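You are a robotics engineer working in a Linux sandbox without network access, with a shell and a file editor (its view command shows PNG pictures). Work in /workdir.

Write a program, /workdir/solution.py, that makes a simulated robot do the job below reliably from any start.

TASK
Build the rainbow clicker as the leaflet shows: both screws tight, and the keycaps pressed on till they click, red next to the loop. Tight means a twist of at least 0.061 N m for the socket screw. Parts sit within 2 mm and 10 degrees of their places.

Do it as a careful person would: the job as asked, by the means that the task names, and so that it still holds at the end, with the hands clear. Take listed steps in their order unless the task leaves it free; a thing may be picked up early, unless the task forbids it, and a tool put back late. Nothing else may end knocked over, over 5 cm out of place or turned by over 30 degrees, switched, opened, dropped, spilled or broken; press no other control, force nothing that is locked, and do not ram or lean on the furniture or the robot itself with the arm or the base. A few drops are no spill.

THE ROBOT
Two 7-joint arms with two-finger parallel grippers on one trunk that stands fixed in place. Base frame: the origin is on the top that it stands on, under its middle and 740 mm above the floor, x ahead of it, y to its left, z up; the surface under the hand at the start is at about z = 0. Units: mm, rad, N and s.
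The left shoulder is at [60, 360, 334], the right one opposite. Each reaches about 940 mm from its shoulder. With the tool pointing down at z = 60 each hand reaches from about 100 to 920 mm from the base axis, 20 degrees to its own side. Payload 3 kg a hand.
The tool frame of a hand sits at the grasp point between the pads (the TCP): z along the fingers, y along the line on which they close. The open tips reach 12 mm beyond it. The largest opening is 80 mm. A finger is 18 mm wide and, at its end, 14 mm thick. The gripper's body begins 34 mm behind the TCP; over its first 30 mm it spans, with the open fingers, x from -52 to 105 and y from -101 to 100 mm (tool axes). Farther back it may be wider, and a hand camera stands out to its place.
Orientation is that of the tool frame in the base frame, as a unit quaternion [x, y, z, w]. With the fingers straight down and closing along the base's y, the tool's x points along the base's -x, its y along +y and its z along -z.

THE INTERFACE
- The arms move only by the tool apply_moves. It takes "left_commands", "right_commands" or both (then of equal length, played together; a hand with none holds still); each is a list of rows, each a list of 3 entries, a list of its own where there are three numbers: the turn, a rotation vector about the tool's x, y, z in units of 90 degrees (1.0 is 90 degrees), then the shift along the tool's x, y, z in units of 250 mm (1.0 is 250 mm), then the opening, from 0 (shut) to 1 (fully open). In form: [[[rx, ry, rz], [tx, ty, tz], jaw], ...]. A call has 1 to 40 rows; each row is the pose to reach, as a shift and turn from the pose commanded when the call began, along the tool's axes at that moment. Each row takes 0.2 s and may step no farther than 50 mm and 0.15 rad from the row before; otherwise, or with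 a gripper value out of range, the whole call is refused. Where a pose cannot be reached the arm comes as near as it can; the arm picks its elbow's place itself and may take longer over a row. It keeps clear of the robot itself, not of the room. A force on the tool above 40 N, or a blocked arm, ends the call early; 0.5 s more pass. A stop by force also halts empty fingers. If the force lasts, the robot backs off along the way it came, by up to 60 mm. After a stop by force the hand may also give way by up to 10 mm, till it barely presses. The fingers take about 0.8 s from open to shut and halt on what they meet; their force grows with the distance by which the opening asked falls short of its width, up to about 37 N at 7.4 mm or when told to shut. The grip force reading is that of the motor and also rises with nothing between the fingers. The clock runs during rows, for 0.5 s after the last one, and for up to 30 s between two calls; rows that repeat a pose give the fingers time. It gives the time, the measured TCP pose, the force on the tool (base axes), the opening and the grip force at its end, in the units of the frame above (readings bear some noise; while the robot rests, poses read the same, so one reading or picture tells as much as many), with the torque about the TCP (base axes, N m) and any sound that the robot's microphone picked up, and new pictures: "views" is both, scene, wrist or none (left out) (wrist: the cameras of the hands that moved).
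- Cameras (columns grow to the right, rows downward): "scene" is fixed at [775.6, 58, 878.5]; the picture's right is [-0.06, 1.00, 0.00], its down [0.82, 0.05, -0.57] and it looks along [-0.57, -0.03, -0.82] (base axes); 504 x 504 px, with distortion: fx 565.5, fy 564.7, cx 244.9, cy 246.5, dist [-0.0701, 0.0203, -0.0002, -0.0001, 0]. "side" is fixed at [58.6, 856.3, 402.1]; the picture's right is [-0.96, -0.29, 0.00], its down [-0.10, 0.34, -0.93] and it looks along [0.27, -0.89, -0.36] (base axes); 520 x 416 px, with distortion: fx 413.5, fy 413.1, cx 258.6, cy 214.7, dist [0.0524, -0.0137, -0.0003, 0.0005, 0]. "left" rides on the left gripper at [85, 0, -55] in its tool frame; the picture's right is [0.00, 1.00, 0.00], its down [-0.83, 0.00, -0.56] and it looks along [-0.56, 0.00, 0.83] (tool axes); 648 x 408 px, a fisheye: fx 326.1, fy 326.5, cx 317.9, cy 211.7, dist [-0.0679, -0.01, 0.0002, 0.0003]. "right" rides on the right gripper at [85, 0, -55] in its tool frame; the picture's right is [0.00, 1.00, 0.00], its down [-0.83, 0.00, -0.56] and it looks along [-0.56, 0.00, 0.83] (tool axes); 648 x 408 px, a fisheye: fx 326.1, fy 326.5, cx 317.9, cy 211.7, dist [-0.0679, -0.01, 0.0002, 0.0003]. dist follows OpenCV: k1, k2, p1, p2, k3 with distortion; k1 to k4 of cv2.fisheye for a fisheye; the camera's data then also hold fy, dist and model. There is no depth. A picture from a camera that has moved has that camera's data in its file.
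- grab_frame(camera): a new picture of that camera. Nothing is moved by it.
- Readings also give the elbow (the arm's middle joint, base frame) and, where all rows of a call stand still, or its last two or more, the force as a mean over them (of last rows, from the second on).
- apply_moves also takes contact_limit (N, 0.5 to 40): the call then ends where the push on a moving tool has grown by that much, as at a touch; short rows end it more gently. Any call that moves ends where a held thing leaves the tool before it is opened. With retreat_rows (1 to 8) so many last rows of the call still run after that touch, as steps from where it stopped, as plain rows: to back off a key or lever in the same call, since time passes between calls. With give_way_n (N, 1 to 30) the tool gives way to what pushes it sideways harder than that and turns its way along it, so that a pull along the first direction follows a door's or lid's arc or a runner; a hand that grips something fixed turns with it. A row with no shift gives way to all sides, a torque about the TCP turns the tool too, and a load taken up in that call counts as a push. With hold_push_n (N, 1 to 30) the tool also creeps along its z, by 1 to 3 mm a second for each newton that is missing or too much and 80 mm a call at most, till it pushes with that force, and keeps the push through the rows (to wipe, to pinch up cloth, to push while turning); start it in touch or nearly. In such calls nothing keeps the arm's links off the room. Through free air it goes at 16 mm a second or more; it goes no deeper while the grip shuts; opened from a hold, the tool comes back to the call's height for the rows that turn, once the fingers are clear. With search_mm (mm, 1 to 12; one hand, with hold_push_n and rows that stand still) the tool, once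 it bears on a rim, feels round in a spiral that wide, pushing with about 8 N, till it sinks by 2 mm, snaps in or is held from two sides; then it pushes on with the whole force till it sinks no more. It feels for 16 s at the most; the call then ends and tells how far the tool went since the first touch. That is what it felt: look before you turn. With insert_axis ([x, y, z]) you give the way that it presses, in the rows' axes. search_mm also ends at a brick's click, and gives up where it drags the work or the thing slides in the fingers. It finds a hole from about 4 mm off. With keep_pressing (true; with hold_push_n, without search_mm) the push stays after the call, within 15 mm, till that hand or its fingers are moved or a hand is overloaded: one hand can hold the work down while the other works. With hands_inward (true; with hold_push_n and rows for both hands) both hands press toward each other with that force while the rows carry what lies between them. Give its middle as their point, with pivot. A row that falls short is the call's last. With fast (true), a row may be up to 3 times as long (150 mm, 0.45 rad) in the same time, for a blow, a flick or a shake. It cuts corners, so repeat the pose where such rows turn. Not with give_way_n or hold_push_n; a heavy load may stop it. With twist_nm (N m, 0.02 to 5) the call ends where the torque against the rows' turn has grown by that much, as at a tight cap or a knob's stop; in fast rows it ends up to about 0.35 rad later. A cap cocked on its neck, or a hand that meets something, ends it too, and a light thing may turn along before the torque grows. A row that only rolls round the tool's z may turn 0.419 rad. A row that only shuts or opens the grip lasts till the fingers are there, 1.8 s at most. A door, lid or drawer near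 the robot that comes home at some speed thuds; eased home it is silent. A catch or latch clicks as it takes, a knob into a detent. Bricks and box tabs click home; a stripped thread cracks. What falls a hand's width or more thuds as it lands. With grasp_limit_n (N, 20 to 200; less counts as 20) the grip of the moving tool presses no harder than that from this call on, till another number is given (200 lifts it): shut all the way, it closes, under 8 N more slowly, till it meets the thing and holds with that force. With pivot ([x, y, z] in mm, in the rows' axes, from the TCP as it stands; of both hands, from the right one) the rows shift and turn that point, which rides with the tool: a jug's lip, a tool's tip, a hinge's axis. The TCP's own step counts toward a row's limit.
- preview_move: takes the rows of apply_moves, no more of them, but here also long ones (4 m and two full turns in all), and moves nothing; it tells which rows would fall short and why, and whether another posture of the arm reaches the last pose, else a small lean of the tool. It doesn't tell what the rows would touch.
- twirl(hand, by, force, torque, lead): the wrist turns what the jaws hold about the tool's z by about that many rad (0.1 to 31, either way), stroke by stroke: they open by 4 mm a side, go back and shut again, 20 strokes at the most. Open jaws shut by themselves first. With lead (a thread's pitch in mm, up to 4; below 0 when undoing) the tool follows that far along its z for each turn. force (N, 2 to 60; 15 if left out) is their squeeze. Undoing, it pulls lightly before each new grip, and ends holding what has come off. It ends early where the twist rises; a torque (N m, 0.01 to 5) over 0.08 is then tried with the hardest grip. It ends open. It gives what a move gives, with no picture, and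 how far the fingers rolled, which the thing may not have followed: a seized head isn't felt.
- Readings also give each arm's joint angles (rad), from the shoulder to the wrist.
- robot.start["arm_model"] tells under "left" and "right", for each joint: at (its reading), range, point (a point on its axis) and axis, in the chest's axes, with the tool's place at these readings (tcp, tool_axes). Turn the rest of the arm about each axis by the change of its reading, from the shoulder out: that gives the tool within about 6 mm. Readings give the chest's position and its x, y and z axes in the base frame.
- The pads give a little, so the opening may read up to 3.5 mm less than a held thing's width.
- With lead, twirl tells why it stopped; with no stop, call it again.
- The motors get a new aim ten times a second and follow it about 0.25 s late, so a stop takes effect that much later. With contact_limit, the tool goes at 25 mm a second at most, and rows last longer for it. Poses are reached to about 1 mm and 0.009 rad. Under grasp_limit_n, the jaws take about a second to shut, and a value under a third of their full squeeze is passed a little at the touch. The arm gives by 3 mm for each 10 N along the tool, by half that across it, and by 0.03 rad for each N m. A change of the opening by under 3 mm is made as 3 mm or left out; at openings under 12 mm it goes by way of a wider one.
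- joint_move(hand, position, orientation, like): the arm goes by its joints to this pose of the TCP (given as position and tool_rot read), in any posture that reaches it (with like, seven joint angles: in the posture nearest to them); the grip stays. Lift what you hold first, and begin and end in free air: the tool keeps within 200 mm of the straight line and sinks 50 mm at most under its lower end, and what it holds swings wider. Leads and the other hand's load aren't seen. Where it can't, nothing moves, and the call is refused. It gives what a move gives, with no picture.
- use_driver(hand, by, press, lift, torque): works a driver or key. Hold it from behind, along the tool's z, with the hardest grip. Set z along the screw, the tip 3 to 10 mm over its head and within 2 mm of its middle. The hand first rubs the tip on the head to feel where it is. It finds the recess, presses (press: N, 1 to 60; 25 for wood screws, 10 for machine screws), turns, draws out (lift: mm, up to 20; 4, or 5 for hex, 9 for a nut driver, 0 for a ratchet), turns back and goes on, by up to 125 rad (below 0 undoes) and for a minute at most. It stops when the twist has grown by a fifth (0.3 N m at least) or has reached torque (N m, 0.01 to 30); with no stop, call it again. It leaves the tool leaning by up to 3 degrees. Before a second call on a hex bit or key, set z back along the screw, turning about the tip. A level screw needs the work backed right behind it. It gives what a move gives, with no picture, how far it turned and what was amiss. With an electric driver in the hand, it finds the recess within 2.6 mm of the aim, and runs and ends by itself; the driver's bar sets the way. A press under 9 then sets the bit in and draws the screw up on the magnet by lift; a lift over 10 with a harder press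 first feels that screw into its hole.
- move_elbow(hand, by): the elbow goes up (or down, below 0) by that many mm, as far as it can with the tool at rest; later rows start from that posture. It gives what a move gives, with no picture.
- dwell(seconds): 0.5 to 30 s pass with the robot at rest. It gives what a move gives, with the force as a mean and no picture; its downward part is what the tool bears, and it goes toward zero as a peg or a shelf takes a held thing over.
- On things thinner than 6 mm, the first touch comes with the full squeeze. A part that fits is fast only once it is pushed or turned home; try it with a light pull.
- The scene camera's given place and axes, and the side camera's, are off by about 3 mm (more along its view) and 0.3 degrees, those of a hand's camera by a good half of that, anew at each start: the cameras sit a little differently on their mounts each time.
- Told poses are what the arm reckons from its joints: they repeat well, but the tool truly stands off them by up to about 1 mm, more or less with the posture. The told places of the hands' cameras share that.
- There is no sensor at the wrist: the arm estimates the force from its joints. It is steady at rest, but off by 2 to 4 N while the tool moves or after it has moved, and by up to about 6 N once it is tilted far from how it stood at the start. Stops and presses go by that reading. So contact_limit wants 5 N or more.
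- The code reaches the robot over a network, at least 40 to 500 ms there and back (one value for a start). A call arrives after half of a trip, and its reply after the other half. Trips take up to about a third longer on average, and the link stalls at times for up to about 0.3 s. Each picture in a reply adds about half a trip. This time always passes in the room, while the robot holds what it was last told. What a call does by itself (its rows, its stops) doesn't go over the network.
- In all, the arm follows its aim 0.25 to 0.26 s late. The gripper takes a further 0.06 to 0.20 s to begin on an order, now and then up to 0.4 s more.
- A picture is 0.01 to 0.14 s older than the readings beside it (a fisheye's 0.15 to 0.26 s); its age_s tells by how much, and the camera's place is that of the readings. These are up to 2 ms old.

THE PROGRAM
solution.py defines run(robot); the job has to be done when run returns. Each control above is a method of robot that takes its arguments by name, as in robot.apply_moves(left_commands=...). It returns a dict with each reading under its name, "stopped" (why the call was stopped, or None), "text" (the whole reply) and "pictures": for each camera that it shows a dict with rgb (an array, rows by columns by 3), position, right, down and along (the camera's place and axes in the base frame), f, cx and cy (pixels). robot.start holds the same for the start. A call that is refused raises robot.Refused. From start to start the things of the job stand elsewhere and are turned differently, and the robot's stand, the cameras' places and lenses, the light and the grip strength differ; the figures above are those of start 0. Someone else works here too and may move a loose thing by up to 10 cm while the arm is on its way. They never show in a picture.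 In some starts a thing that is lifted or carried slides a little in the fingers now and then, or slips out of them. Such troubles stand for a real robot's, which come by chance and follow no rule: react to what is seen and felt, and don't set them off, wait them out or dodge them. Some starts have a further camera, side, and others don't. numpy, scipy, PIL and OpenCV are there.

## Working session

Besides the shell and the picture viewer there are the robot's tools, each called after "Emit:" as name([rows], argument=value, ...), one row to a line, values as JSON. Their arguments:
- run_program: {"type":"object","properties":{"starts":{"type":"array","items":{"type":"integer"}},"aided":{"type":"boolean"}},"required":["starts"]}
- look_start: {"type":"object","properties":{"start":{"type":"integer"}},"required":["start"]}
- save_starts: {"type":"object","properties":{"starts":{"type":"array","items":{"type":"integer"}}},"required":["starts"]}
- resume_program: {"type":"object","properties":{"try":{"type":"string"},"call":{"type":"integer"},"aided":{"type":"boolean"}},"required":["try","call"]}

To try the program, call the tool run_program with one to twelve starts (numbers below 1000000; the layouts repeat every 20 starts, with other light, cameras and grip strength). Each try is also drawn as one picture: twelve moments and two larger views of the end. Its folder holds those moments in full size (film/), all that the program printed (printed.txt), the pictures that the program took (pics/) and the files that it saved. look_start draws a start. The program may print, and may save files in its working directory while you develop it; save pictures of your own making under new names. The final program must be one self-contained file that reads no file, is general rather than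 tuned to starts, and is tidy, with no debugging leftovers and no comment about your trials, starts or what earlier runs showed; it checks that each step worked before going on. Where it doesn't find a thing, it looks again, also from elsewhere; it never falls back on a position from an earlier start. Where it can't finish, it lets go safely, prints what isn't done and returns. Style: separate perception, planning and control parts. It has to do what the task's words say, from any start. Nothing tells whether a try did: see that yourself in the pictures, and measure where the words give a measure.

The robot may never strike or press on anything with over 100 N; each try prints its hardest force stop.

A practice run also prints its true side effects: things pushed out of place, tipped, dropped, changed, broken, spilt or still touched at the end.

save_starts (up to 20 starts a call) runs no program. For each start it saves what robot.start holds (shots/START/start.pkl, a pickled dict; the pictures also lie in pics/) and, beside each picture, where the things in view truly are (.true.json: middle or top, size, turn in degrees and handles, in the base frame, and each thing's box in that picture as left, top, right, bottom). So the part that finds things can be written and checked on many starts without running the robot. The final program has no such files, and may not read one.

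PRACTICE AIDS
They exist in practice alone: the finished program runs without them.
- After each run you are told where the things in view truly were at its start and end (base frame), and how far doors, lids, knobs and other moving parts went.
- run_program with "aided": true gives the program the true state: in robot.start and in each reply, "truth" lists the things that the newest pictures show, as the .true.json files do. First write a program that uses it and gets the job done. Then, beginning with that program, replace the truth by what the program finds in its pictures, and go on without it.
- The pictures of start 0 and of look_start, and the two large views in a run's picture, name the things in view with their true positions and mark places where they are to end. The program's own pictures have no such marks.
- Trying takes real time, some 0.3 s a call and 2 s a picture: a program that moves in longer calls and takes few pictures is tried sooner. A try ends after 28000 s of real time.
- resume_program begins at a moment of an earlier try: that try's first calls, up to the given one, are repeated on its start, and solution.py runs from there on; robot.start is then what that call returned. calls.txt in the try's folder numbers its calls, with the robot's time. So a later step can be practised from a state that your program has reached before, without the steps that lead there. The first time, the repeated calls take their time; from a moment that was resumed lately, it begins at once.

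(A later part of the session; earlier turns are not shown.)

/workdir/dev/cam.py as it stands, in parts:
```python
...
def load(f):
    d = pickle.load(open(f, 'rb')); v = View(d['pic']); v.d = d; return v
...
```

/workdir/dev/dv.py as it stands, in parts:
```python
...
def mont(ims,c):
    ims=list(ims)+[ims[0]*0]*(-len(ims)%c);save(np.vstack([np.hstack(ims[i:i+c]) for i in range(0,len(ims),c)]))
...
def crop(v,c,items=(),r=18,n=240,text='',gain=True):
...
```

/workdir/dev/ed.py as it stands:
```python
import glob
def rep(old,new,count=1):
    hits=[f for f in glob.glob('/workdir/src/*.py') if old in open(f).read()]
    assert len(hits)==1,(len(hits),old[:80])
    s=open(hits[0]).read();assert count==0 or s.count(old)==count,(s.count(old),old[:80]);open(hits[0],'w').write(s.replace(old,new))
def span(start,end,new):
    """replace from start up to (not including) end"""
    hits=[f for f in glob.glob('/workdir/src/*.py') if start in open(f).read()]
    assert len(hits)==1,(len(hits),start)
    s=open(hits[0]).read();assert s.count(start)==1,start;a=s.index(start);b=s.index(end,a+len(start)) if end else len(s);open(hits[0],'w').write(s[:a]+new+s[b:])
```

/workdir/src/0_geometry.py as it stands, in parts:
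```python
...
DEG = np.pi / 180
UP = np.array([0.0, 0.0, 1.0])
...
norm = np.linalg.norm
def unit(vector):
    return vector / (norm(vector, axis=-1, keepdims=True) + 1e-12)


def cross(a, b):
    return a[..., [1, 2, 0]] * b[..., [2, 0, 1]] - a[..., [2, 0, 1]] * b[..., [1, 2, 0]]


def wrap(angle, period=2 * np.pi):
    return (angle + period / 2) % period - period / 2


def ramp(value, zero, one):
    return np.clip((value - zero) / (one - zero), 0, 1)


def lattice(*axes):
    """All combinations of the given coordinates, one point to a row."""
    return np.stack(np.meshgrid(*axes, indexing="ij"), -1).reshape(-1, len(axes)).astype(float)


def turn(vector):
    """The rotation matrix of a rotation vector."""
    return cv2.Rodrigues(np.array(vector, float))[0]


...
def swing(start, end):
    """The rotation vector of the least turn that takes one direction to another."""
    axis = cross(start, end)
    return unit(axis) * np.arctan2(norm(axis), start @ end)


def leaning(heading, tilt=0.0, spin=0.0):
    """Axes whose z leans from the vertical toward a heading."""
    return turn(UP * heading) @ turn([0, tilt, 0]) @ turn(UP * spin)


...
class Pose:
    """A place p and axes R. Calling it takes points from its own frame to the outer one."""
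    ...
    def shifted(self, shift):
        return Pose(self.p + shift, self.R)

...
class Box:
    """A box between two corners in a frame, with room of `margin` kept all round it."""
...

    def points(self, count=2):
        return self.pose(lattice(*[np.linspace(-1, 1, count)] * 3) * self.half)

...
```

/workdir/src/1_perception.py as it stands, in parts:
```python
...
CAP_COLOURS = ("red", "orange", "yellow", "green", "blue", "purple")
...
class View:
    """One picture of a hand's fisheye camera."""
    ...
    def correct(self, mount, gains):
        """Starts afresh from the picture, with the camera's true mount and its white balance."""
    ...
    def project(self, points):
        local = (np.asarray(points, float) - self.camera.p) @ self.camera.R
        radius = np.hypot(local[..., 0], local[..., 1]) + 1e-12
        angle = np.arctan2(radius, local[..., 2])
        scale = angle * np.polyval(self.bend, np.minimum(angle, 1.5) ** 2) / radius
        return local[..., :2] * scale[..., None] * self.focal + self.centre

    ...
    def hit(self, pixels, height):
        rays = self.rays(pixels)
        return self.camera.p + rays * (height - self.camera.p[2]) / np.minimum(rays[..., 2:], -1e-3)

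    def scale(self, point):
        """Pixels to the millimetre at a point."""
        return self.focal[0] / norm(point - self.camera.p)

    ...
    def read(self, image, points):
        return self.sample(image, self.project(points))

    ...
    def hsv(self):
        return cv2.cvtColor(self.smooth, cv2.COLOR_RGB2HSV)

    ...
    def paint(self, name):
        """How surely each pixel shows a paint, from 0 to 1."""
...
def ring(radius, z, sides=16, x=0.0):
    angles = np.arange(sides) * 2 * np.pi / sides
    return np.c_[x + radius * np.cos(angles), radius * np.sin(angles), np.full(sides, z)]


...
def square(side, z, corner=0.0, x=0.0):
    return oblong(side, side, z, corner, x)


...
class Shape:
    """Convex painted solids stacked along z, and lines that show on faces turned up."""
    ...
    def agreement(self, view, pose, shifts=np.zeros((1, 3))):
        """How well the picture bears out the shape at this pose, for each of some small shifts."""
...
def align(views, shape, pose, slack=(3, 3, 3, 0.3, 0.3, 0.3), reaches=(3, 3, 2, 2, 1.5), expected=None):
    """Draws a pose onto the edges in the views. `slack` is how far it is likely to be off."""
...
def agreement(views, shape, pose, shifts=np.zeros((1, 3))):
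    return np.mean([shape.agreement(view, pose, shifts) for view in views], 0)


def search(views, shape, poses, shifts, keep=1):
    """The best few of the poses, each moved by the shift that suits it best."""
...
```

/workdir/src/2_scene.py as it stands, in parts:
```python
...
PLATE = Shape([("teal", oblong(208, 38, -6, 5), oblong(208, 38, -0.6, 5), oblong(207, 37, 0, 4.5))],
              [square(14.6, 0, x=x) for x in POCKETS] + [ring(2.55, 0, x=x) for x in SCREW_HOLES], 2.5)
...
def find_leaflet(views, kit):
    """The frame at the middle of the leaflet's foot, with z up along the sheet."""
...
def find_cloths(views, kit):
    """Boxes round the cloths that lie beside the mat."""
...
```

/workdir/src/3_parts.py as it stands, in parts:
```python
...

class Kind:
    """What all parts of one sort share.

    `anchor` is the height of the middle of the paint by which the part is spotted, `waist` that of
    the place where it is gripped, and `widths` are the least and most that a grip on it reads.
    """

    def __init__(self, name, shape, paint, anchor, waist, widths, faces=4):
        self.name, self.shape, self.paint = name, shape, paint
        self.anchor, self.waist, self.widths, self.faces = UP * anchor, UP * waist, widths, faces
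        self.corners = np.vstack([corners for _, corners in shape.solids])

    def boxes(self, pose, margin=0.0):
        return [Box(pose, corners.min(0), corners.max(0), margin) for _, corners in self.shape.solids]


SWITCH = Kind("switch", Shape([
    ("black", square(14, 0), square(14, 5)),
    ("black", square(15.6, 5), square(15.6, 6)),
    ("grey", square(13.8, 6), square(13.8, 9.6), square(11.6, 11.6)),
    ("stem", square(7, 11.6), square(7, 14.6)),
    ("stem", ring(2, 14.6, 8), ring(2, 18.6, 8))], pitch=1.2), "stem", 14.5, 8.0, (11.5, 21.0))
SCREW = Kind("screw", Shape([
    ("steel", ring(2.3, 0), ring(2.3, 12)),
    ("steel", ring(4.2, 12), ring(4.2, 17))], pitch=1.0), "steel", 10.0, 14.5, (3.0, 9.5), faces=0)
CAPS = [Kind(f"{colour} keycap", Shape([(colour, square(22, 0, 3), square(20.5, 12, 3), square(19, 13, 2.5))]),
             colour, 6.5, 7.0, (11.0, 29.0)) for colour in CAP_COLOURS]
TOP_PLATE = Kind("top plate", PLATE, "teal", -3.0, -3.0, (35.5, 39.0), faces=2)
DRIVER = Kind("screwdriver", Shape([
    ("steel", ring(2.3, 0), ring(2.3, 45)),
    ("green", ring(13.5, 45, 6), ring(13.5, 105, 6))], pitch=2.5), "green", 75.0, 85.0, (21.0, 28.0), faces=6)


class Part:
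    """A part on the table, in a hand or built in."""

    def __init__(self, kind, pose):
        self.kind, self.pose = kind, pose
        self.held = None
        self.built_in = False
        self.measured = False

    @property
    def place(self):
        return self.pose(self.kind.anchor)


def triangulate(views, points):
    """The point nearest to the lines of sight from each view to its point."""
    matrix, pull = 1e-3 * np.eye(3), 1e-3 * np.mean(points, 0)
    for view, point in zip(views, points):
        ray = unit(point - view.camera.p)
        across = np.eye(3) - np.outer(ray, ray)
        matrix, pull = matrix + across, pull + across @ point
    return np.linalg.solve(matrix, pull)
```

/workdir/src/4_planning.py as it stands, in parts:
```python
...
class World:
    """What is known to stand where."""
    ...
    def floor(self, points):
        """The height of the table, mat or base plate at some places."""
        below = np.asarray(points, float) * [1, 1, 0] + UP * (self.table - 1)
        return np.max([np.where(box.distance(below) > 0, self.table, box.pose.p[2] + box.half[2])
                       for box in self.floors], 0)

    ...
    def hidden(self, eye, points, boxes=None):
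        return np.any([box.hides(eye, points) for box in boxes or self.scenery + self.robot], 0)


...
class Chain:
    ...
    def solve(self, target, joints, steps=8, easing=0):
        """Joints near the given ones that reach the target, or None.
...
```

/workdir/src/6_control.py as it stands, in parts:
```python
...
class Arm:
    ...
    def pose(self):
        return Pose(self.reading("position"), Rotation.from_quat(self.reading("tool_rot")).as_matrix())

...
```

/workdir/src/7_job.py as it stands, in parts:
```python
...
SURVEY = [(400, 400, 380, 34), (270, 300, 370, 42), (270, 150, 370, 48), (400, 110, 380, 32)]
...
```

Emit:
run_program(starts=[0,1,5,10,12,13,18,19], aided=true)

```text
start 0: the program ran to its end; ended at 197 s after 142 calls; force stops 0; side effects: none; picture: runs/015_start0/film.png
truly, at the start (base frame, mm): key switch middle [167.0, 190.0, 7.0], turned 40.0 degrees; key switch middle [200.0, 234.0, 17.0], turned 102.0 degrees; key switch middle [284.0, 280.0, 17.0], turned -49.0 degrees; key switch middle [480.0, 0.0, 9.0], turned -30.0 degrees; key switch middle [438.0, 57.0, 17.0], turned -90.0 degrees; key switch middle [205.0, 395.0, 9.0], turned 9.0 degrees; top plate middle [362.0, 36.0, 20.0], turned -85.0 degrees; keycap middle [354.0, -165.0, 14.0], turned -75.0 degrees; keycap middle [164.0, -239.0, 6.0], turned 135.0 degrees; keycap middle [382.0, -122.0, 14.0], turned 134.0 degrees; keycap middle [310.0, -105.0, 14.0], turned 29.0 degrees; keycap middle [358.0, -210.0, 14.0], turned -68.0 degrees; keycap middle [224.0, -198.0, 12.0], turned -34.0 degrees; socket screw middle [378.0, 210.0, 11.0], turned -95.0 degrees; socket screw middle [403.0, 140.0, 11.0], turned -94.0 degrees; hex screwdriver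 middle [427.0, -194.0, 60.0], turned -85.0 degrees
truly, at the end (base frame, mm): key switch middle [167.0, 190.0, 7.0], turned 40.0 degrees; key switch middle [200.0, 234.0, 17.0], turned 102.0 degrees; key switch middle [284.0, 280.0, 17.0], turned -49.0 degrees; key switch middle [480.0, 0.0, 9.0], turned -30.0 degrees; key switch middle [438.0, 57.0, 17.0], turned -90.0 degrees; key switch middle [205.0, 395.0, 9.0], turned 9.0 degrees; top plate middle [362.0, 36.0, 20.0], turned -85.0 degrees; keycap middle [354.0, -165.0, 14.0], turned -75.0 degrees; keycap middle [164.0, -239.0, 6.0], turned 135.0 degrees; keycap middle [382.0, -122.0, 14.0], turned 134.0 degrees; keycap middle [310.0, -105.0, 14.0], turned 29.0 degrees; keycap middle [358.0, -210.0, 14.0], turned -68.0 degrees; keycap middle [224.0, -198.0, 12.0], turned -34.0 degrees; socket screw middle [378.0, 210.0, 11.0], turned -95.0 degrees; socket screw middle [403.0, 140.0, 11.0], turned -94.0 degrees; yellow t-shirt middle [422.0, 480.0, 33.0], its own corners (two of the hem, then the upper outer ends) [[434.0, 415.0, 1.0], [425.0, 463.0, 1.0], [518.0, 522.0, 1.0], [354.0, 420.0, 1.0]], the middle of its top edge [428.0, 559.0, 1.0], 19% lying open

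start 1: the program ran to its end; ended at 171 s after 133 calls; force stops 0; side effects: none; picture: runs/015_start1/film.png
truly, at the start (base frame, mm): key switch middle [174.0, 74.0, 4.0], turned -131.0 degrees; key switch middle [125.0, 240.0, 4.0], turned -46.0 degrees; key switch middle [285.0, 281.0, 1.0], turned -85.0 degrees; key switch middle [405.0, -86.0, 12.0], turned -108.0 degrees; key switch middle [312.0, 118.0, 12.0], turned -81.0 degrees; key switch middle [240.0, 215.0, 12.0], turned 101.0 degrees; top plate middle [338.0, -17.0, 15.0], turned -93.0 degrees; keycap middle [302.0, -215.0, 9.0], turned -83.0 degrees; keycap middle [155.0, -286.0, 1.0], turned 3.0 degrees; keycap middle [305.0, -170.0, 9.0], turned -90.0 degrees; keycap middle [76.0, -53.0, 1.0], turned -117.0 degrees; keycap middle [300.0, -260.0, 9.0], turned -76.0 degrees; keycap middle [257.0, -236.0, 9.0], turned 173.0 degrees; socket screw middle [402.0, 126.0, 6.0], turned -102.0 degrees; socket screw middle [380.0, 95.0, 6.0], turned -68.0 degrees; clicker leaflet middle [581.0, 72.0, 127.0], turned -98.0 degrees
truly, at the end (base frame, mm): key switch middle [174.0, 74.0, 4.0], turned -131.0 degrees; key switch middle [125.0, 240.0, 4.0], turned -46.0 degrees; key switch middle [285.0, 281.0, 1.0], turned -85.0 degrees; key switch middle [405.0, -86.0, 12.0], turned -108.0 degrees; key switch middle [312.0, 118.0, 12.0], turned -81.0 degrees; key switch middle [240.0, 215.0, 12.0], turned 101.0 degrees; top plate middle [338.0, -17.0, 15.0], turned -93.0 degrees; keycap middle [302.0, -215.0, 9.0], turned -83.0 degrees; keycap middle [155.0, -286.0, 1.0], turned 3.0 degrees; keycap middle [305.0, -170.0, 9.0], turned -90.0 degrees; keycap middle [76.0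, -53.0, 1.0], turned -117.0 degrees; keycap middle [300.0, -260.0, 9.0], turned -76.0 degrees; keycap middle [257.0, -236.0, 9.0], turned 173.0 degrees; socket screw middle [402.0, 126.0, 6.0], turned -102.0 degrees; socket screw middle [380.0, 95.0, 6.0], turned -68.0 degrees; folded yellow t-shirt middle [431.0, -464.0, 34.0], turned -92.0 degrees

start 5: the program crashed; ended at 179 s after 127 calls; force stops 0; side effects: none; picture: runs/015_start5/film.png
truly, at the start (base frame, mm): key switch middle [278.0, 343.0, 5.0], turned 19.0 degrees; key switch middle [302.0, 405.0, 7.0], turned 63.0 degrees; key switch middle [101.0, 191.0, 7.0], turned -158.0 degrees; key switch middle [498.0, 228.0, 4.0], turned 136.0 degrees; key switch middle [417.0, 96.0, 15.0], turned 159.0 degrees; key switch middle [175.0, 202.0, 7.0], turned -62.0 degrees; top plate middle [362.0, 41.0, 18.0], turned -97.0 degrees; keycap middle [314.0, -155.0, 12.0], turned -87.0 degrees; keycap middle [226.0, -238.0, 4.0], turned -97.0 degrees; keycap middle [319.0, -110.0, 12.0], turned -94.0 degrees; keycap middle [283.0, -94.0, 12.0], turned 165.0 degrees; keycap middle [298.0, -242.0, 4.0], turned 131.0 degrees; keycap middle [174.0, -195.0, 9.0], turned -119.0 degrees; socket screw middle [401.0, 227.0, 9.0], turned -27.0 degrees; socket screw middle [418.0, 168.0, 9.0], turned -129.0 degrees; clicker leaflet middle [582.0, -71.0, 130.0], turned -94.0 degrees
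truly, at the end (base frame, mm): key switch middle [278.0, 343.0, 5.0], turned 19.0 degrees; key switch middle [302.0, 405.0, 7.0], turned 63.0 degrees; key switch middle [101.0, 191.0, 7.0], turned -158.0 degrees; key switch middle [498.0, 228.0, 4.0], turned 136.0 degrees; key switch middle [417.0, 96.0, 15.0], turned 159.0 degrees; key switch middle [175.0, 202.0, 7.0], turned -62.0 degrees; top plate middle [362.0, 41.0, 18.0], turned -97.0 degrees; keycap middle [314.0, -155.0, 12.0], turned -87.0 degrees; keycap middle [226.0, -238.0, 4.0], turned -97.0 degrees; keycap middle [319.0, -110.0, 12.0], turned -94.0 degrees; keycap middle [283.0, -94.0, 12.0], turned 165.0 degrees; keycap middle [298.0, -242.0, 4.0], turned 131.0 degrees; keycap middle [174.0, -195.0, 9.0], turned -119.0 degrees; socket screw middle [401.0, 227.0, 9.0], turned -27.0 degrees; socket screw middle [418.0, 168.0, 9.0], turned -129.0 degrees; hex screwdriver middle [380.0, -198.0, 58.0], turned -97.0 degrees
Traceback (most recent call last):
  File "solution.py", line 1293, in run
    pickle.dump(out, open('pairs.pkl', 'wb')); job.pilot.park(); log('real', time.time() - _S['t0'])
                                               ~~~~~~~~~~~~~~^^
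  File "solution.py", line 1150, in park
    self.take([Option(0, arm.hand, [target])], "park")
    ~~~~~~~~~^^^^^^^^^^^^^^^^^^^^^^^^^^^^^^^^^^^^^^^^^
  File "solution.py", line 1238, in <lambda>
    w = lambda *a, **k: f(g, *a, **k)
                        ~^^^^^^^^^^^^
  File "solution.py", line 1271, in _
    t = time.process_time(); o = f(s, options, what)
                                 ~^^^^^^^^^^^^^^^^^^
  File "solution.py", line 1111, in take
    elif (not anew or self.change_posture(option, posture)) and self.travel(option, posture):
                      ~~~~~~~~~~~~~~~~~~~^^^^^^^^^^^^^^^^^
  File "solution.py", line 1141, in change_posture
    arm.follow(route.legs)
    ~~~~~~~~~~^^^^^^^^^^^^
  File "solution.py", line 1039, in follow
    self.run(poses, fast=self.load is None)
    ~~~~~~~~^^^^^^^^^^^^^^^^^^^^^^^^^^^^^^^
  File "solution.py", line 1031, in run
    raise Setback(f"the {self.hand} arm fell short")
<run_path>.Setback: the left arm fell short

start 10: the program ran to its end; ended at 191 s after 141 calls; force stops 0; side effects: none; picture: runs/015_start10/film.png
truly, at the start (base frame, mm): key switch middle [166.0, 164.0, 4.0], turned 50.0 degrees; key switch middle [169.0, 309.0, 1.0], turned -73.0 degrees; key switch middle [196.0, 362.0, 1.0], turned -121.0 degrees; key switch middle [438.0, 31.0, 1.0], turned 154.0 degrees; key switch middle [433.0, 114.0, 1.0], turned 127.0 degrees; key switch middle [149.0, 259.0, -3.0], turned -135.0 degrees; top plate middle [336.0, 38.0, 11.0], turned -86.0 degrees; keycap middle [324.0, -164.0, 6.0], turned -76.0 degrees; keycap middle [248.0, -230.0, 6.0], turned -76.0 degrees; keycap middle [321.0, -119.0, 6.0], turned -83.0 degrees; keycap middle [222.0, -152.0, 6.0], turned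 -74.0 degrees; keycap middle [336.0, -238.0, 4.0], turned -160.0 degrees; keycap middle [132.0, -121.0, -2.0], turned -162.0 degrees; socket screw middle [327.0, 257.0, 2.0], turned 167.0 degrees; socket screw middle [423.0, 177.0, -2.0], turned 10.0 degrees; hex screwdriver middle [397.0, -194.0, 52.0], turned -86.0 degrees
truly, at the end (base frame, mm): key switch middle [166.0, 164.0, 4.0], turned 50.0 degrees; key switch middle [169.0, 309.0, 1.0], turned -73.0 degrees; key switch middle [196.0, 362.0, 1.0], turned -121.0 degrees; key switch middle [438.0, 31.0, 1.0], turned 154.0 degrees; key switch middle [433.0, 114.0, 1.0], turned 127.0 degrees; key switch middle [149.0, 259.0, -3.0], turned -135.0 degrees; top plate middle [336.0, 38.0, 11.0], turned -86.0 degrees; keycap middle [324.0, -164.0, 6.0], turned -76.0 degrees; keycap middle [248.0, -230.0, 6.0], turned -76.0 degrees; keycap middle [321.0, -119.0, 6.0], turned -83.0 degrees; keycap middle [222.0, -152.0, 6.0], turned -74.0 degrees; keycap middle [336.0, -238.0, 4.0], turned -160.0 degrees; keycap middle [132.0, -121.0, -2.0], turned -162.0 degrees; socket screw middle [327.0, 257.0, 2.0], turned 167.0 degrees; socket screw middle [423.0, 177.0, -2.0], turned 10.0 degrees; yellow t-shirt middle [405.0, 480.0, 24.0], its own corners (two of the hem, then the upper outer ends) [[416.0, 416.0, -8.0], [408.0, 463.0, -8.0], [502.0, 521.0, -8.0], [336.0, 422.0, -8.0]], the middle of its top edge [412.0, 560.0, -7.0], 19% lying open

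start 12: the program ran to its end; ended at 168 s after 137 calls; force stops 0; side effects: none; picture: runs/015_start12/film.png
truly, at the start (base frame, mm): key switch middle [240.0, 358.0, 16.0], turned -2.0 degrees; key switch middle [182.0, 366.0, 16.0], turned -105.0 degrees; key switch middle [150.0, 413.0, 16.0], turned 152.0 degrees; key switch middle [405.0, 286.0, 8.0], turned 9.0 degrees; key switch middle [318.0, 16.0, 16.0], turned 34.0 degrees; key switch middle [254.0, 458.0, 8.0], turned -143.0 degrees; top plate middle [300.0, 151.0, 18.0], turned -88.0 degrees; keycap middle [282.0, -50.0, 13.0], turned -78.0 degrees; keycap middle [212.0, -110.0, 13.0], turned 163.0 degrees; keycap middle [280.0, -5.0, 13.0], turned -85.0 degrees; keycap middle [157.0, -30.0, 13.0], turned -6.0 degrees; keycap middle [292.0, -104.0, 13.0], turned -22.0 degrees; keycap middle [141.0, -113.0, 5.0], turned 33.0 degrees; socket screw middle [405.0, 337.0, 2.0], turned 148.0 degrees; socket screw middle [353.0, 243.0, 10.0], turned -41.0 degrees; hex screwdriver middle [353.0, -83.0, 59.0], turned -88.0 degrees
truly, at the end (base frame, mm): key switch middle [240.0, 358.0, 16.0], turned -2.0 degrees; key switch middle [182.0, 366.0, 16.0], turned -105.0 degrees; key switch middle [150.0, 413.0, 16.0], turned 152.0 degrees; key switch middle [405.0, 286.0, 8.0], turned 9.0 degrees; key switch middle [318.0, 16.0, 16.0], turned 34.0 degrees; key switch middle [254.0, 458.0, 8.0], turned -143.0 degrees; top plate middle [300.0, 151.0, 18.0], turned -88.0 degrees; keycap middle [282.0, -50.0, 13.0], turned -78.0 degrees; keycap middle [212.0, -110.0, 13.0], turned 163.0 degrees; keycap middle [280.0, -5.0, 13.0], turned -85.0 degrees; keycap middle [157.0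, -30.0, 13.0], turned -6.0 degrees; keycap middle [292.0, -104.0, 13.0], turned -22.0 degrees; keycap middle [141.0, -113.0, 5.0], turned 33.0 degrees; socket screw middle [405.0, 337.0, 2.0], turned 148.0 degrees; socket screw middle [353.0, 243.0, 10.0], turned -41.0 degrees; yellow t-shirt middle [386.0, 591.0, 32.0], its own corners (two of the hem, then the upper outer ends) [[394.0, 526.0, 0.0], [388.0, 574.0, 0.0], [484.0, 628.0, -1.0], [314.0, 534.0, 0.0]], the middle of its top edge [396.0, 670.0, 0.0], 19% lying open

start 13: the program ran to its end; ended at 194 s after 137 calls; force stops 0; side effects: none; picture: runs/015_start13/film.png
truly, at the start (base frame, mm): key switch middle [254.0, 100.0, 4.0], turned -122.0 degrees; key switch middle [283.0, 136.0, 4.0], turned 168.0 degrees; key switch middle [68.0, -97.0, 4.0], turned 9.0 degrees; key switch middle [389.0, -191.0, 12.0], turned -88.0 degrees; key switch middle [422.0, -253.0, 12.0], turned -126.0 degrees; key switch middle [104.0, 112.0, 4.0], turned 23.0 degrees; top plate middle [334.0, -187.0, 15.0], turned -89.0 degrees; keycap middle [310.0, -387.0, 9.0], turned -79.0 degrees; keycap middle [177.0, -413.0, 6.0], turned -103.0 degrees; keycap middle [310.0, -342.0, 9.0], turned -86.0 degrees; keycap middle [221.0, -332.0, 9.0], turned -23.0 degrees; keycap middle [311.0, -432.0, 9.0], turned -72.0 degrees; keycap middle [270.0, -387.0, 9.0], turned 110.0 degrees; socket screw middle [450.0, -6.0, -2.0], turned -40.0 degrees; socket screw middle [410.0, -94.0, 6.0], turned -110.0 degrees; clicker leaflet middle [583.0, -150.0, 128.0], turned -93.0 degrees
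truly, at the end (base frame, mm): key switch middle [254.0, 100.0, 4.0], turned -122.0 degrees; key switch middle [268.0, 216.0, 4.0], turned 170.0 degrees; key switch middle [68.0, -97.0, 4.0], turned 9.0 degrees; key switch middle [389.0, -191.0, 12.0], turned -88.0 degrees; key switch middle [422.0, -253.0, 12.0], turned -126.0 degrees; key switch middle [104.0, 112.0, 4.0], turned 23.0 degrees; top plate middle [334.0, -187.0, 15.0], turned -89.0 degrees; keycap middle [310.0, -387.0, 9.0], turned -79.0 degrees; keycap middle [177.0, -413.0, 6.0], turned -103.0 degrees; keycap middle [310.0, -342.0, 9.0], turned -86.0 degrees; keycap middle [221.0, -332.0, 9.0], turned -23.0 degrees; keycap middle [311.0, -432.0, 9.0], turned -72.0 degrees; keycap middle [270.0, -387.0, 9.0], turned 110.0 degrees; socket screw middle [450.0, -6.0, -2.0], turned -40.0 degrees; socket screw middle [410.0, -94.0, 6.0], turned -110.0 degrees; hex screwdriver middle [381.0, -421.0, 55.0], turned -89.0 degrees

start 18: the program ran to its end; ended at 233 s after 161 calls; force stops 0; side effects: none; picture: runs/015_start18/film.png
truly, at the start (base frame, mm): key switch middle [245.0, 196.0, 2.0], turned -68.0 degrees; key switch middle [-5.0, 74.0, 2.0], turned -16.0 degrees; key switch middle [124.0, 54.0, 10.0], turned -67.0 degrees; key switch middle [342.0, 13.0, 10.0], turned 62.0 degrees; key switch middle [371.0, -189.0, 10.0], turned 135.0 degrees; key switch middle [91.0, 219.0, 2.0], turned 56.0 degrees; top plate middle [290.0, -109.0, 13.0], turned -83.0 degrees; keycap middle [288.0, -310.0, 7.0], turned -73.0 degrees; keycap middle [180.0, -358.0, 7.0], turned -57.0 degrees; keycap middle [283.0, -266.0, 7.0], turned -80.0 degrees; keycap middle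 [153.0, -288.0, 5.0], turned -83.0 degrees; keycap middle [293.0, -355.0, 7.0], turned -66.0 degrees; keycap middle [234.0, -317.0, 7.0], turned -94.0 degrees; socket screw middle [350.0, 95.0, 4.0], turned -59.0 degrees; socket screw middle [276.0, 47.0, 4.0], turned -163.0 degrees; clicker leaflet middle [522.0, -121.0, 126.0], turned -87.0 degrees
truly, at the end (base frame, mm): key switch middle [245.0, 196.0, 2.0], turned -68.0 degrees; key switch middle [-5.0, 74.0, 2.0], turned -16.0 degrees; key switch middle [124.0, 54.0, 10.0], turned -67.0 degrees; key switch middle [342.0, 13.0, 10.0], turned 62.0 degrees; key switch middle [371.0, -189.0, 10.0], turned 135.0 degrees; key switch middle [91.0, 219.0, 2.0], turned 56.0 degrees; top plate middle [290.0, -109.0, 13.0], turned -83.0 degrees; keycap middle [288.0, -310.0, 7.0], turned -73.0 degrees; keycap middle [180.0, -358.0, 7.0], turned -57.0 degrees; keycap middle [283.0, -266.0, 7.0], turned -80.0 degrees; keycap middle [153.0, -288.0, 5.0], turned -83.0 degrees; keycap middle [293.0, -355.0, 7.0], turned -66.0 degrees; keycap middle [234.0, -317.0, 7.0], turned -94.0 degrees; socket screw middle [350.0, 95.0, 4.0], turned -59.0 degrees; socket screw middle [276.0, 47.0, 4.0], turned -163.0 degrees; folded yellow t-shirt middle [456.0, -534.0, 32.0], turned -82.0 degrees

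start 19: the program ran to its end; ended at 171 s after 150 calls; force stops 0; side effects: none; picture: runs/015_start19/film.png
truly, at the start (base frame, mm): key switch middle [167.0, 113.0, 2.0], turned -107.0 degrees; key switch middle [284.0, 184.0, 10.0], turned -11.0 degrees; key switch middle [232.0, 304.0, 2.0], turned -139.0 degrees; key switch middle [431.0, -46.0, 2.0], turned 166.0 degrees; key switch middle [375.0, -10.0, 10.0], turned -19.0 degrees; key switch middle [173.0, 203.0, 2.0], turned -6.0 degrees; top plate middle [326.0, 12.0, 13.0], turned -95.0 degrees; keycap middle [307.0, -186.0, 7.0], turned -119.0 degrees; keycap middle [214.0, -269.0, -1.0], turned 127.0 degrees; keycap middle [289.0, -141.0, 7.0], turned -92.0 degrees; keycap middle [157.0, -119.0, 5.0], turned 138.0 degrees; keycap middle [285.0, -262.0, 5.0], turned 0.0 degrees; keycap middle [230.0, -181.0, 7.0], turned -106.0 degrees; socket screw middle [439.0, 230.0, 1.0], turned 24.0 degrees; socket screw middle [432.0, 72.0, -4.0], turned 150.0 degrees; hex screwdriver middle [352.0, -226.0, 53.0], turned -95.0 degrees
truly, at the end (base frame, mm): key switch middle [167.0, 113.0, 2.0], turned -107.0 degrees; key switch middle [284.0, 184.0, 10.0], turned -11.0 degrees; key switch middle [232.0, 304.0, 2.0], turned -139.0 degrees; key switch middle [431.0, -46.0, 2.0], turned 166.0 degrees; key switch middle [375.0, -10.0, 10.0], turned -19.0 degrees; key switch middle [173.0, 203.0, 2.0], turned -6.0 degrees; top plate middle [326.0, 12.0, 13.0], turned -95.0 degrees; keycap middle [307.0, -186.0, 7.0], turned -119.0 degrees; keycap middle [214.0, -269.0, -1.0], turned 127.0 degrees; keycap middle [289.0, -141.0, 7.0], turned -92.0 degrees; keycap middle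 [157.0, -119.0, 5.0], turned 138.0 degrees; keycap middle [285.0, -262.0, 5.0], turned 0.0 degrees; keycap middle [230.0, -181.0, 7.0], turned -106.0 degrees; socket screw middle [439.0, 230.0, 1.0], turned 24.0 degrees; socket screw middle [432.0, 72.0, -4.0], turned 150.0 degrees; folded yellow t-shirt middle [406.0, -438.0, 32.0], turned -93.0 degrees
```

```bash
cd /workdir; grep -h -c preview runs/015_*/log.txt | tr '\n' ' '; grep -h 'real\|SETB' runs/015_*/log.txt | tr '\n' ' '; grep -h elbow runs/015_*/log.txt | head -4; grep -h -B1 ' posture [lr]' runs/015_*/log.txt | grep -v 'preview\|--' | head -8| cut -c1-200; tail -12 runs/015_start5/log.txt | cut -c1-170; grep -h take runs/015_*/log.txt | awk '{c=0; for(i=1;i<=NF;i++) if($i ~ /^c[0-9]+$/) c=substr($i,2); if (c+0>12 && $3!="see") print}' | cut -c1-150
```

```text
7 3 6 12 2 17 15 0  197.0 real 162.33  170.6 real 148.32  190.4 real 161.17  135.9 SETBACK found no way to park  167.9 real 154.03  160.0 SETBACK the left arm fell short  194.0 real 167.77   63.2 SETBACK found no way to key switch  232.5 real 194.41  171.0 real 149.86  177.7 SETBACK the left arm fell short   50.0    elbow 0.6 0.6 [ 0.  -0.1  0. ]
  54.4    elbow 0.69 0.69 [ 0.26 -0.34 -0.05]
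  66.9    elbow 0.6 0.6 [-0.  -0.1  0. ]
  79.1    elbow 0.88 0.88 [-0.1 -0.1  0.5]
 173.7   take keycap left c3 [ 386.94 -160.12   63.24] y-60.0 t165.0 [ 0.94  0.6   0.19  2.09 -0.52  0.22 -2.62] cpu0.1
  79.7   take key switch left c5 [235.   240.51  41.13] y90.0 t150.0 [ 0.4   0.21  0.13  2.76 -0.85  0.66 -0.24] cpu0.1
  87.2    posture left True [ 0.74 -0.72  0.22  2.78 -0.17  1.48 -0.64] [ 1.22 -0.55  0.01  2.7  -0.24  1.74 -0.29] [ 1.23 -0.55  0.    2.7  -0.24  1.74 -0.29]
 169.0   take park left c0 [380. 540. 430.] y180.0 t180.0 [-0.13 -0.66 -0.3   2.4  -0.18  1.38 -0.33] cpu0.0
 170.6    posture left True [-0.13 -0.66 -0.3   2.4  -0.18  1.38 -0.33] [-0.51 -0.61 -0.    2.4  -0.    1.35 -0.51] [-0.52 -0.61  0.    2.4   0.    1.35 -0.51]
  58.9   take park right c0 [ 380. -540.  430.] y180.0 t180.0 [-0.34 -0.62 -0.14  2.4  -0.08  1.36 -0.43] cpu0.0
  62.7    posture left True [-0.98 -0.66  0.36  2.39  0.23  1.38 -0.74] [ 0.94 -0.64 -0.    2.76 -0.    1.02  0.94] [ 0.91 -0.64  0.03  2.76  0.01  1.02  0.93]
 157.6   take keycap left c3 [ 169.72 -163.     54.24] y180.0 t165.0 [ 1.75  0.35 -0.42  2.48  0.83  0.55  0.59] cpu0.4
 113.3   take key switch left c5 [151.94 141.93  47.13] y120.0 t150.0 [ 0.1   0.18  0.64  2.83 -0.39  0.72  0.07] cpu0.2
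 119.3    elbow 0.81 0.81 [0. 0. 0.]
 119.3   take key switch left c5 [ 51.   150.51  47.13] y90.0 t150.0 [ 0.34  0.17  0.81  2.88 -0.51  0.7   0.09] cpu0.1
 125.8   take socket screw left c3 [389.06 118.12  58.24] y120.0 t165.0 [-0.06  0.42  0.48  2.35 -0.54  0.72 -0.17] cpu0.1
 131.0   take key switch left c3 [445.72  46.    64.24] y180.0 t165.0 [-0.03  0.36  0.47  2.42 -0.09  0.64  0.53] cpu0.1
 137.4    elbow 0.6 0.52 [-0.14  0.55 -0.04]
 137.4   take keycap left c3 [ 282.88 -151.66   61.24] y150.0 t165.0 [ 0.44  0.52  0.52  2.19 -0.21  0.75  0.58] cpu0.1
 144.0   take keycap left c3 [ 376.66 -110.12   61.24] y-120.0 t165.0 [0.57 0.39 0.47 2.51 0.4  0.18 1.66] cpu0.1
 155.1   take keycap left c3 [ 342.94 -105.12   61.24] y-60.0 t165.0 [ 0.84  0.5   0.26  2.29 -0.9   0.16 -2.26] cpu0.2
 160.8   take keycap left c3 [ 202.94 -145.12   58.24] y-60.0 t165.0 [ 1.15  0.52  0.24  2.24 -0.96  0.24 -1.92] cpu0.1
 170.3   take keycap left c3 [ 225.88 -295.66   53.24] y150.0 t165.0 [1.09 0.69 0.09 1.78 0.13 0.88 0.55] cpu0.4
 177.7 SETBACK the left arm fell short
  89.9   take key switch left c48 [222.36 269.51 164.56] y150.0 t135.0 [-0.7  -0.11  0.66  2.69 -0.35  1.24 -0.36] cpu0.1
 159.4   take keycap left c21 [ 223.12 -327.5    93.24] y-150.0 t150.0 [1.14 0.46 0.21 2.15 0.86 0.56 1.09] cpu0.1
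  86.8   take key switch left c48 [213.36 236.51 156.56] y150.0 t135.0 [-0.5  -0.1   0.54  2.71 -0.31  1.25 -0.28] cpu0.2
  93.5   take key switch left c24 [138.78 221.34  80.2 ] y120.0 t135.0 [-0.28  0.12  0.81  2.83 -0.49  1.03 -0.05] cpu0.1
  99.8   take key switch left c24 [118.78 171.34  76.2 ] y120.0 t135.0 [-0.19  0.19  0.87  2.77 -0.43  1.06  0.05] cpu0.1
  87.1   take key switch left c45 [288.87 358.   178.39] y180.0 t150.0 [-0.2  -0.22 -0.38  2.71 -0.38  1.13 -0.3 ] cpu0.3
  92.5   take key switch left c24 [237.66 382.78  95.2 ] y-150.0 t135.0 [-0.33 -0.01 -0.45  2.89 -0.21  1.05 -0.08] cpu0.1
  96.9   take key switch left c24 [242.81 296.    95.2 ] y180.0 t135.0 [-0.06  0.02 -0.19  2.84 -0.2   1.06 -0.08] cpu0.1
 169.2   take keycap right c24 [ 237.81 -483.     85.2 ] y180.0 t135.0 [-0.14  0.03  0.2   2.88  0.04  1.02  0.02] cpu0.2
  97.0   take key switch left c48 [108.36  93.51 157.56] y150.0 t135.0 [ 0.52 -0.27  0.03  2.89  0.02  1.3   0.01] cpu0.2
 146.9   take key switch right c19 [ 384.07 -259.    108.99] y180.0 t165.0 [ 0.7   0.12 -0.09  2.57  0.26  0.68  0.39] cpu0.1
 171.5   take keycap right c24 [ 213.81 -358.     84.2 ] y180.0 t135.0 [-0.11  0.07  0.59  2.84  0.37  0.99  0.17] cpu0.6
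 210.6   take keycap left c45 [ 397.04 -374.8   177.39] y-120.0 t150.0 [0.89 0.45 0.43 2.05 0.58 0.37 1.79] cpu1.3
 225.4   take keycap right c24 [ 240.81 -428.     86.2 ] y180.0 t135.0 [-0.25  0.06  0.49  2.84  0.16  1.03  0.1 ] cpu0.1
  79.6   take key switch left c24 [201.78 216.34  81.2 ] y120.0 t135.0 [-0.11  0.22  0.57  2.65 -0.56  1.11 -0.09] cpu1.0
 154.9   take keycap left c19 [ 352.15 -285.68  103.99] y-120.0 t165.0 [ 1.66  0.5  -0.38  2.1   0.79  0.51  1.69] cpu0.2
 160.7   take keycap left c45 [ 294.2  -338.17  169.39] y-150.0 t150.0 [ 1.42  0.23 -0.2   2.26  0.88  0.76  1.07] cpu0.2
  93.3   take key switch left c21 [316.24 273.    97.24] y180.0 t150.0 [-0.46 -0.02  0.29  2.81 -0.1   0.87 -0.08] cpu0.8
```

```bash
cd /workdir; for s in 12 13 18; do grep -B4 SETB runs/015_start$s/log.txt | cut -c1-190; echo; done; tail -3 runs/015_start5/calls.txt | cut -c1-400;  grep -n '^ *[0-9]* *1[56][0-9]\.' runs/015_start13/calls.txt | head -3 | cut -c1-300; grep -i 'short' runs/015_start13/calls.txt | grep -v preview | cut -c1-400
```

```text
 112.0   take key switch left c3 [355.12 314.94  57.24] y30.0 t165.0 [ 0.27  0.21 -0.04  2.71 -1.4   0.18 -1.  ] cpu0.1
 118.0   take socket screw left c3 [381.72 193.    59.24] y180.0 t165.0 [0.09 0.14 0.1  2.77 0.07 0.49 0.13] cpu0.2
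 122.5   take key switch left c3 [367.88 -12.94  65.24] y-150.0 t165.0 [0.39 0.2  0.4  2.69 0.51 0.38 0.83] cpu0.1
 133.1   take keycap left c3 [308.94  44.88  62.24] y-60.0 t165.0 [ 1.63  0.35 -0.68  2.69 -1.21 -0.25 -1.96] cpu0.2
 135.9 SETBACK found no way to park

 143.8   take keycap left c5 [ 360.   -301.51   49.13] y-90.0 t150.0 [ 0.52  1.02  0.7   1.78 -1.4   0.23 -2.56] cpu0.2
 147.7   take keycap left c5 [ 360.   -346.51   49.13] y-90.0 t150.0 [ 0.58  1.11  0.73  1.62 -1.27  0.31 -2.7 ] cpu0.1
 150.4    preview no left [ 374.04 -406.8   179.39] y-120.0 t150.0  row 15 (row 15: the arm would meet the other arm; short by 2.0 mm and 0.07 rad; another posture of the
 150.4    preview no left [ 374.04 -406.8   179.39] y-120.0 t150.0  row 16, 17 (row 16: the arm would meet the other arm; short by 1.0 mm and 0.07 rad; another posture of
 160.0 SETBACK the left arm fell short

 121.7    preview no right [ 72.78 -26.   157.56] y180.0 t135.0 : row 11, 12, 13, 14, 15, 16, 17 (row 11: the arm would meet the other arm; short by 16.0 mm and 0.0 ra
 121.7    preview no right [ 72.78 -26.   157.56] y180.0 t135.0 : row 11, 12, 13, 14, 15, 16, 17 (row 11: the arm would meet the other arm; short by 16.0 mm and 0.017 
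 121.7    preview no right [ 72.78 -26.   157.56] y180.0 t135.0 : row 11, 12, 13, 14, 15, 16, 17 (row 11: the arm would meet the other arm; short by 16.0 mm and 0.017 
  63.2    posture right False [-0.48 -0.61 -0.03  2.4  -0.02  1.35 -0.5 ] [1.23 0.11 0.08 2.08 0.78 1.3  0.96] [-0.48 -0.61 -0.03  2.4  -0.02  1.35 -0.5 ]
  63.2 SETBACK found no way to key switch

125 174.3 s apply_moves
126 177.7 s apply_moves
127 178.9 s apply_moves
113:113 150.4 s apply_moves
114:114 150.7 s preview_move
115:115 150.8 s preview_move
```

```bash
cd /workdir; python - <<'E'
exec(open('dev/ed.py').read())
span('class Kind:','class Part:','''class Kind:
    """What all parts of one sort share.

    A part is spotted by a patch of `paint` of an area within `patch`, whose middle is `anchor` up
    its axis. It is gripped at `waist`, where the opening reads within `widths`. It looks the same
    `faces` times round its axis (0: round), and it lies on a level top at the tilts in `rests`.
    """

    def __init__(self, name, shape, paint, patch, anchor, waist, widths, faces, rests):
        self.name, self.shape, self.paint, self.patch = name, shape, paint, patch
        self.anchor, self.waist, self.widths = UP * anchor, UP * waist, widths
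        self.faces, self.rests = faces, np.array(rests) * DEG
        self.corners = np.vstack([corners for _, corners in shape.solids])

    def boxes(self, pose, margin=0.0):
        return [Box(pose, corners.min(0), corners.max(0), margin) for _, corners in self.shape.solids]

    def posed(self, place, axes):
        return Pose(place - axes @ self.anchor, axes)

    def lowest(self, pose):
        return pose(self.corners)[:, 2].min()


SWITCH = Kind(
    "switch", Shape([("black", square(14, 0), square(14, 5)),
                     ("black", square(15.6, 5), square(15.6, 6)),
                     ("grey", square(13.8, 6), square(13.8, 9.6), square(11.6, 11.6)),
                     ("stem", square(7, 11.6), square(7, 14.6)),
                     ("stem", ring(2, 14.6, 8), ring(2, 18.6, 8))], pitch=1.2),
    "stem", patch=(7, 140), anchor=14.5, waist=8.0, widths=(11.5, 21.0), faces=4, rests=(0, 100, 123))
SCREW = Kind(
    "screw", Shape([("steel", ring(2.3, 0), ring(2.3, 12)), ("steel", ring(4.2, 12), ring(4.2, 17))], pitch=1.0),
    "steel", patch=(25, 330), anchor=10.0, waist=14.5, widths=(3.0, 9.5), faces=0, rests=(80,))
CAPS = [Kind(
    f"{colour} keycap", Shape([(colour, square(22, 0, 3), square(20.5, 12, 3), square(19, 13, 2.5))]),
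    colour, patch=(150, 950), anchor=6.5, waist=7.0, widths=(11.0, 29.0), faces=4, rests=(0, 93, 180))
    for colour in CAP_COLOURS]
TOP_PLATE = Kind(
    "top plate", PLATE, "teal", patch=(2000, 12000), anchor=-3.0, waist=-3.0, widths=(35.5, 39.0), faces=2, rests=(0,))
DRIVER = Kind(
    "screwdriver", Shape([("steel", ring(2.3, 0), ring(2.3, 45)),
                          ("green", ring(13.5, 45, 6), ring(13.5, 105, 6))], pitch=2.5),
    "green", patch=(300, 2400), anchor=75.0, waist=85.0, widths=(21.0, 28.0), faces=6, rests=(90,))


''')
span('def triangulate(',None,'''def triangulate(views, points):
    """The point nearest to the lines of sight from each view to its point."""
    matrix, pull = 5e-3 * np.eye(3), 5e-3 * np.mean(points, 0)
    for view, point in zip(views, points):
        ray = unit(point - view.camera.p)
        across = np.eye(3) - np.outer(ray, ray)
        matrix, pull = matrix + across, pull + across @ point
    return np.linalg.solve(matrix, pull)


def steel_specks(view, world):
    """The pixels of small colourless things, other than the kit's own, that stand out from their ground."""
    value, ground = view.hsv[..., 2], cv2.medianBlur(np.uint8(np.clip(view.hsv[..., 2], 0, 255)), 31)
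    wood = cv2.medianBlur(np.uint8(view.paint("wood") > 0.5), 31)
    mask = np.uint8(((np.abs(value - ground) > 0.14 * ground + 3) | (wood > 0)) & (view.paint("steel") > 0.5))
    for box in world.fixtures:
        cv2.fillConvexPoly(mask, cv2.convexHull(np.int32(np.round(view.project(box.points(margin=1.5))))), 0)
    return mask


def patches(view, kind, world):
    """The places of the patches in a view that could be parts of this kind."""
    mask = steel_specks(view, world) if kind is SCREW else np.uint8(view.paint(kind.paint) > 0.5)
    mask = cv2.morphologyEx(mask, cv2.MORPH_CLOSE, np.ones((3, 3)))
    places = []
    for contour in cv2.findContours(mask, cv2.RETR_EXTERNAL, cv2.CHAIN_APPROX_SIMPLE)[0]:
        hull = cv2.convexHull(contour)
        moments = cv2.moments(hull)
        if moments["m00"] >= 2:
            middle = np.array([moments["m10"], moments["m01"]]) / moments["m00"]
            place = view.hit(middle, world.table + (8 if kind is SCREW else 14))
            area = (moments["m00"] + cv2.arcLength(hull, True) / 2) / view.scale(place) ** 2
            if kind.patch[0] < area < kind.patch[1] and -90 < place[0] < 700 and abs(place[1]) < 680:
                places.append(place)
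    places = np.reshape(places, (-1, 3))
    return places[~world.hidden(view.camera.p, places)]


def sightings(views, kind, world):
    """Places where the views agree on a patch of this kind: each with how many do, the surest first."""
    seen = [(view, place) for view in views for place in patches(view, kind, world)]
    guesses = [place for _, place in seen]
    guesses += [triangulate((a[0], b[0]), (a[1], b[1])) for a, b in itertools.combinations(seen, 2)
                if a[0] is not b[0] and norm(a[1] - b[1]) < 35]
    guesses = np.reshape([guess for guess in guesses if -3 < guess[2] - world.table < 50], (-1, 3))
    fits = np.reshape([ramp(norm(cross(guesses - view.camera.p, unit(place - view.camera.p)), axis=1), 7, 2)
                       for view, place in seen], (len(seen), len(guesses)))
    found = []
    while fits.any():
        members = np.nonzero(fits[:, fits.sum(0).argmax()])[0]
        backers, places = zip(*(seen[index] for index in members))
        place = triangulate(backers, places)
        fits[members] = 0
        if all(norm((place - other)[:2]) > 14 for other, _ in found):
            found.append((place, len(set(backers))))
    return found


def attitudes(kind, tilts, spun):
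    """Axes for a part at some tilts, toward all headings and, if spun, all round its own axis."""
    period = 360 / kind.faces if kind.faces else 1
    for tilt in tilts:
        if np.sin(tilt) < 0.01:
            yield from (leaning(0, tilt, spin) for spin in np.arange(0, period, 11.25) * DEG)
        else:
            headings = np.arange(0, 360, 30 if spun and kind.faces else 15)
            spins = np.arange(0, period, 22.5) if spun else [0]
            yield from (leaning(heading, tilt, spin) for heading, spin in lattice(headings, spins) * DEG)


def at_rest(views, kind, pose, world):
    """The pose made exact, if it is close to one in which the part lies on the level top there."""
    heading, tilt = np.arctan2(pose.R[1, 2], pose.R[0, 2]), kind.rests[np.abs(kind.rests - pose.tilt).argmin()]
    axes = turn(swing(pose.R[:, 2], leaning(heading, tilt)[:, 2])) @ pose.R
    resting = kind.posed(pose(kind.anchor), axes)
    drop = kind.lowest(resting) - world.floor(resting(kind.waist))
    if abs(tilt - pose.tilt) > 9 * DEG or abs(drop) > 2.5:
        return pose
    resting = resting.shifted(-UP * drop)
    return align(views, kind.shape, resting, (3, 3, 0.1, 1e-4, 1e-4, 0.3), (2, 1.5)) if tilt == 0 else resting


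def fit_part(views, kind, place, world):
    """The pose of a part near a place, and how well the views bear it out."""
    span = np.arange(-6, 7, 1.0) if kind is SCREW else np.arange(-3, 3.1, 1.0)
    shifts = lattice(span, span, np.arange(-4.5, 5, 1.5))
    poses = []
    for tilts, spun, keep in ((kind.rests, False, 4), (np.array([22, 42, 62, 115]) * DEG, True, 3)):
        poses += search(views, kind.shape, [kind.posed(place, R) for R in attitudes(kind, tilts, spun)], shifts, keep)
    poses = [at_rest(views, kind, align(views, kind.shape, pose), world) for pose in poses]
    scores = [agreement(views, kind.shape, pose)[0] for pose in poses]
    return poses[np.argmax(scores)], max(scores)


''')
rep('''    def points(self, count=2):
        return self.pose(lattice(*[np.linspace(-1, 1, count)] * 3) * self.half)''','''    def points(self, count=2, margin=0.0):
        return self.pose(lattice(*[np.linspace(-1, 1, count)] * 3) * (self.half + margin))''')
E
cat >> dev/dv.py <<'E'
def ld(d,n):
    x=pickle.load(open(f'{d}/v{n:03d}.pkl','rb'));v=View(x['pic'],x['hand'],Pose(x['p'],x['R']),x['width']);v.correct(x['mount'],x['gains']);v.d=x;v.n=n;return v
def wld(d,n):
    x=ld(d,n).d;kit=Pose(*x['kit']);cal={}
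    for f in sorted(glob.glob(d+'/v*.pkl'))[::-1]:
        y=pickle.load(open(f,'rb'));cal.setdefault(y['hand'],(y['mount'],y['gains']))
        if len(cal)==2:break
    V=[ld(d,k) for k in range(2*len(SURVEY))]
    for v in V:v.correct(*cal[v.hand])
    return World(kit,Pose(*x['case']),find_leaflet(V,kit),find_cloths(V,kit)),V
MID={'switch':9.3,'screw':8.5}
E
cat > dev/t_fit.py <<'E'
exec(open('dev/dv.py').read())
what=sys.argv[1];res=[]
for d in sorted(glob.glob('runs/015_start*')):
    pairs=pickle.load(open(d+'/pairs.pkl','rb'));W,SV=wld(d,pairs[0][1])
    for t,a,b in pairs:
        if what not in t['name']: continue
        V=[ld(d,a),ld(d,b)];c=np.array(t['centre']);t0=time.time()
        t=min([u for u in V[1].d['truth']+V[0].d['truth'] if u['name']==t['name']] or [t],key=lambda u:norm(c-u['centre']));c=np.array(t['centre'])
        kind=SWITCH if what=='switch' else SCREW if what=='screw' else max(CAPS,key=lambda k:sum(v.read(v.paint(k.paint),c+lattice([-5,0,5],[-5,0,5],[0])).sum() for v in V))
        S=sorted(sightings(V,kind,W),key=lambda s:norm(s[0]-c))
        if not S or norm(S[0][0]-c)>15:
            print(d[14:],a,'NOT SPOTTED');res.append((-1,[crop(v,c,text=f'{d[14:]} {a} none',n=200) for v in V]));continue
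        p,s=fit_part(V,kind,S[0][0],W);e=p(UP*MID.get(kind.name,6.5))-c
        ey=wrap(p.yaw/DEG-t['yaw'],90) if t['tilt']<60 and kind.faces else 0
        bad=norm(e)>2 or abs(p.tilt/DEG-t['tilt'])>6 or abs(ey)>4
        if bad: print(d[14:],a,kind.name,f"s{s:.2f} e{e} tilt {p.tilt/DEG:.0f}/{t['tilt']} yaw {ey:.0f} n{len(S)} {time.time()-t0:.1f}s")
        res.append((s-bad,[crop(v,c,[(kind.shape,p)],text=f'{d[14:]} {a} {s:.2f}',n=200) for v in V]))
res.sort(key=lambda r:r[0]);print(len(res),np.round([r[0] for r in res],2))
mont([i for r in res[:16] for i in r[1]],8)
E
python dev/t_fit.py switch
```

```text
1 18 switch s0.22 e[ 0.97 -0.41  5.17] tilt 120/123 yaw 0 n3 1.3s
10 22 NOT SPOTTED
12 18 switch s0.47 e[-0.04  1.18  2.13] tilt 7/0 yaw -2 n6 1.2s
13 18 switch s-0.01 e[-2.26 -0.3  -4.26] tilt 6/0 yaw 0 n4 1.3s
5 22 switch s0.57 e[ 0.77 -1.06  1.76] tilt 113/123 yaw 0 n1 1.1s
47 [-1.01 -1.   -0.78 -0.53 -0.43  0.5   0.53  0.53  0.53  0.54  0.54  0.56  0.56  0.57  0.58  0.58  0.58  0.59  0.59  0.6   0.6   0.6   0.6   0.61  0.61  0.62  0.64  0.64
  0.64  0.64  0.65  0.65  0.65  0.65  0.66  0.67  0.67  0.68  0.69  0.7   0.7   0.72  0.73  0.73  0.75  0.76  0.76]
```

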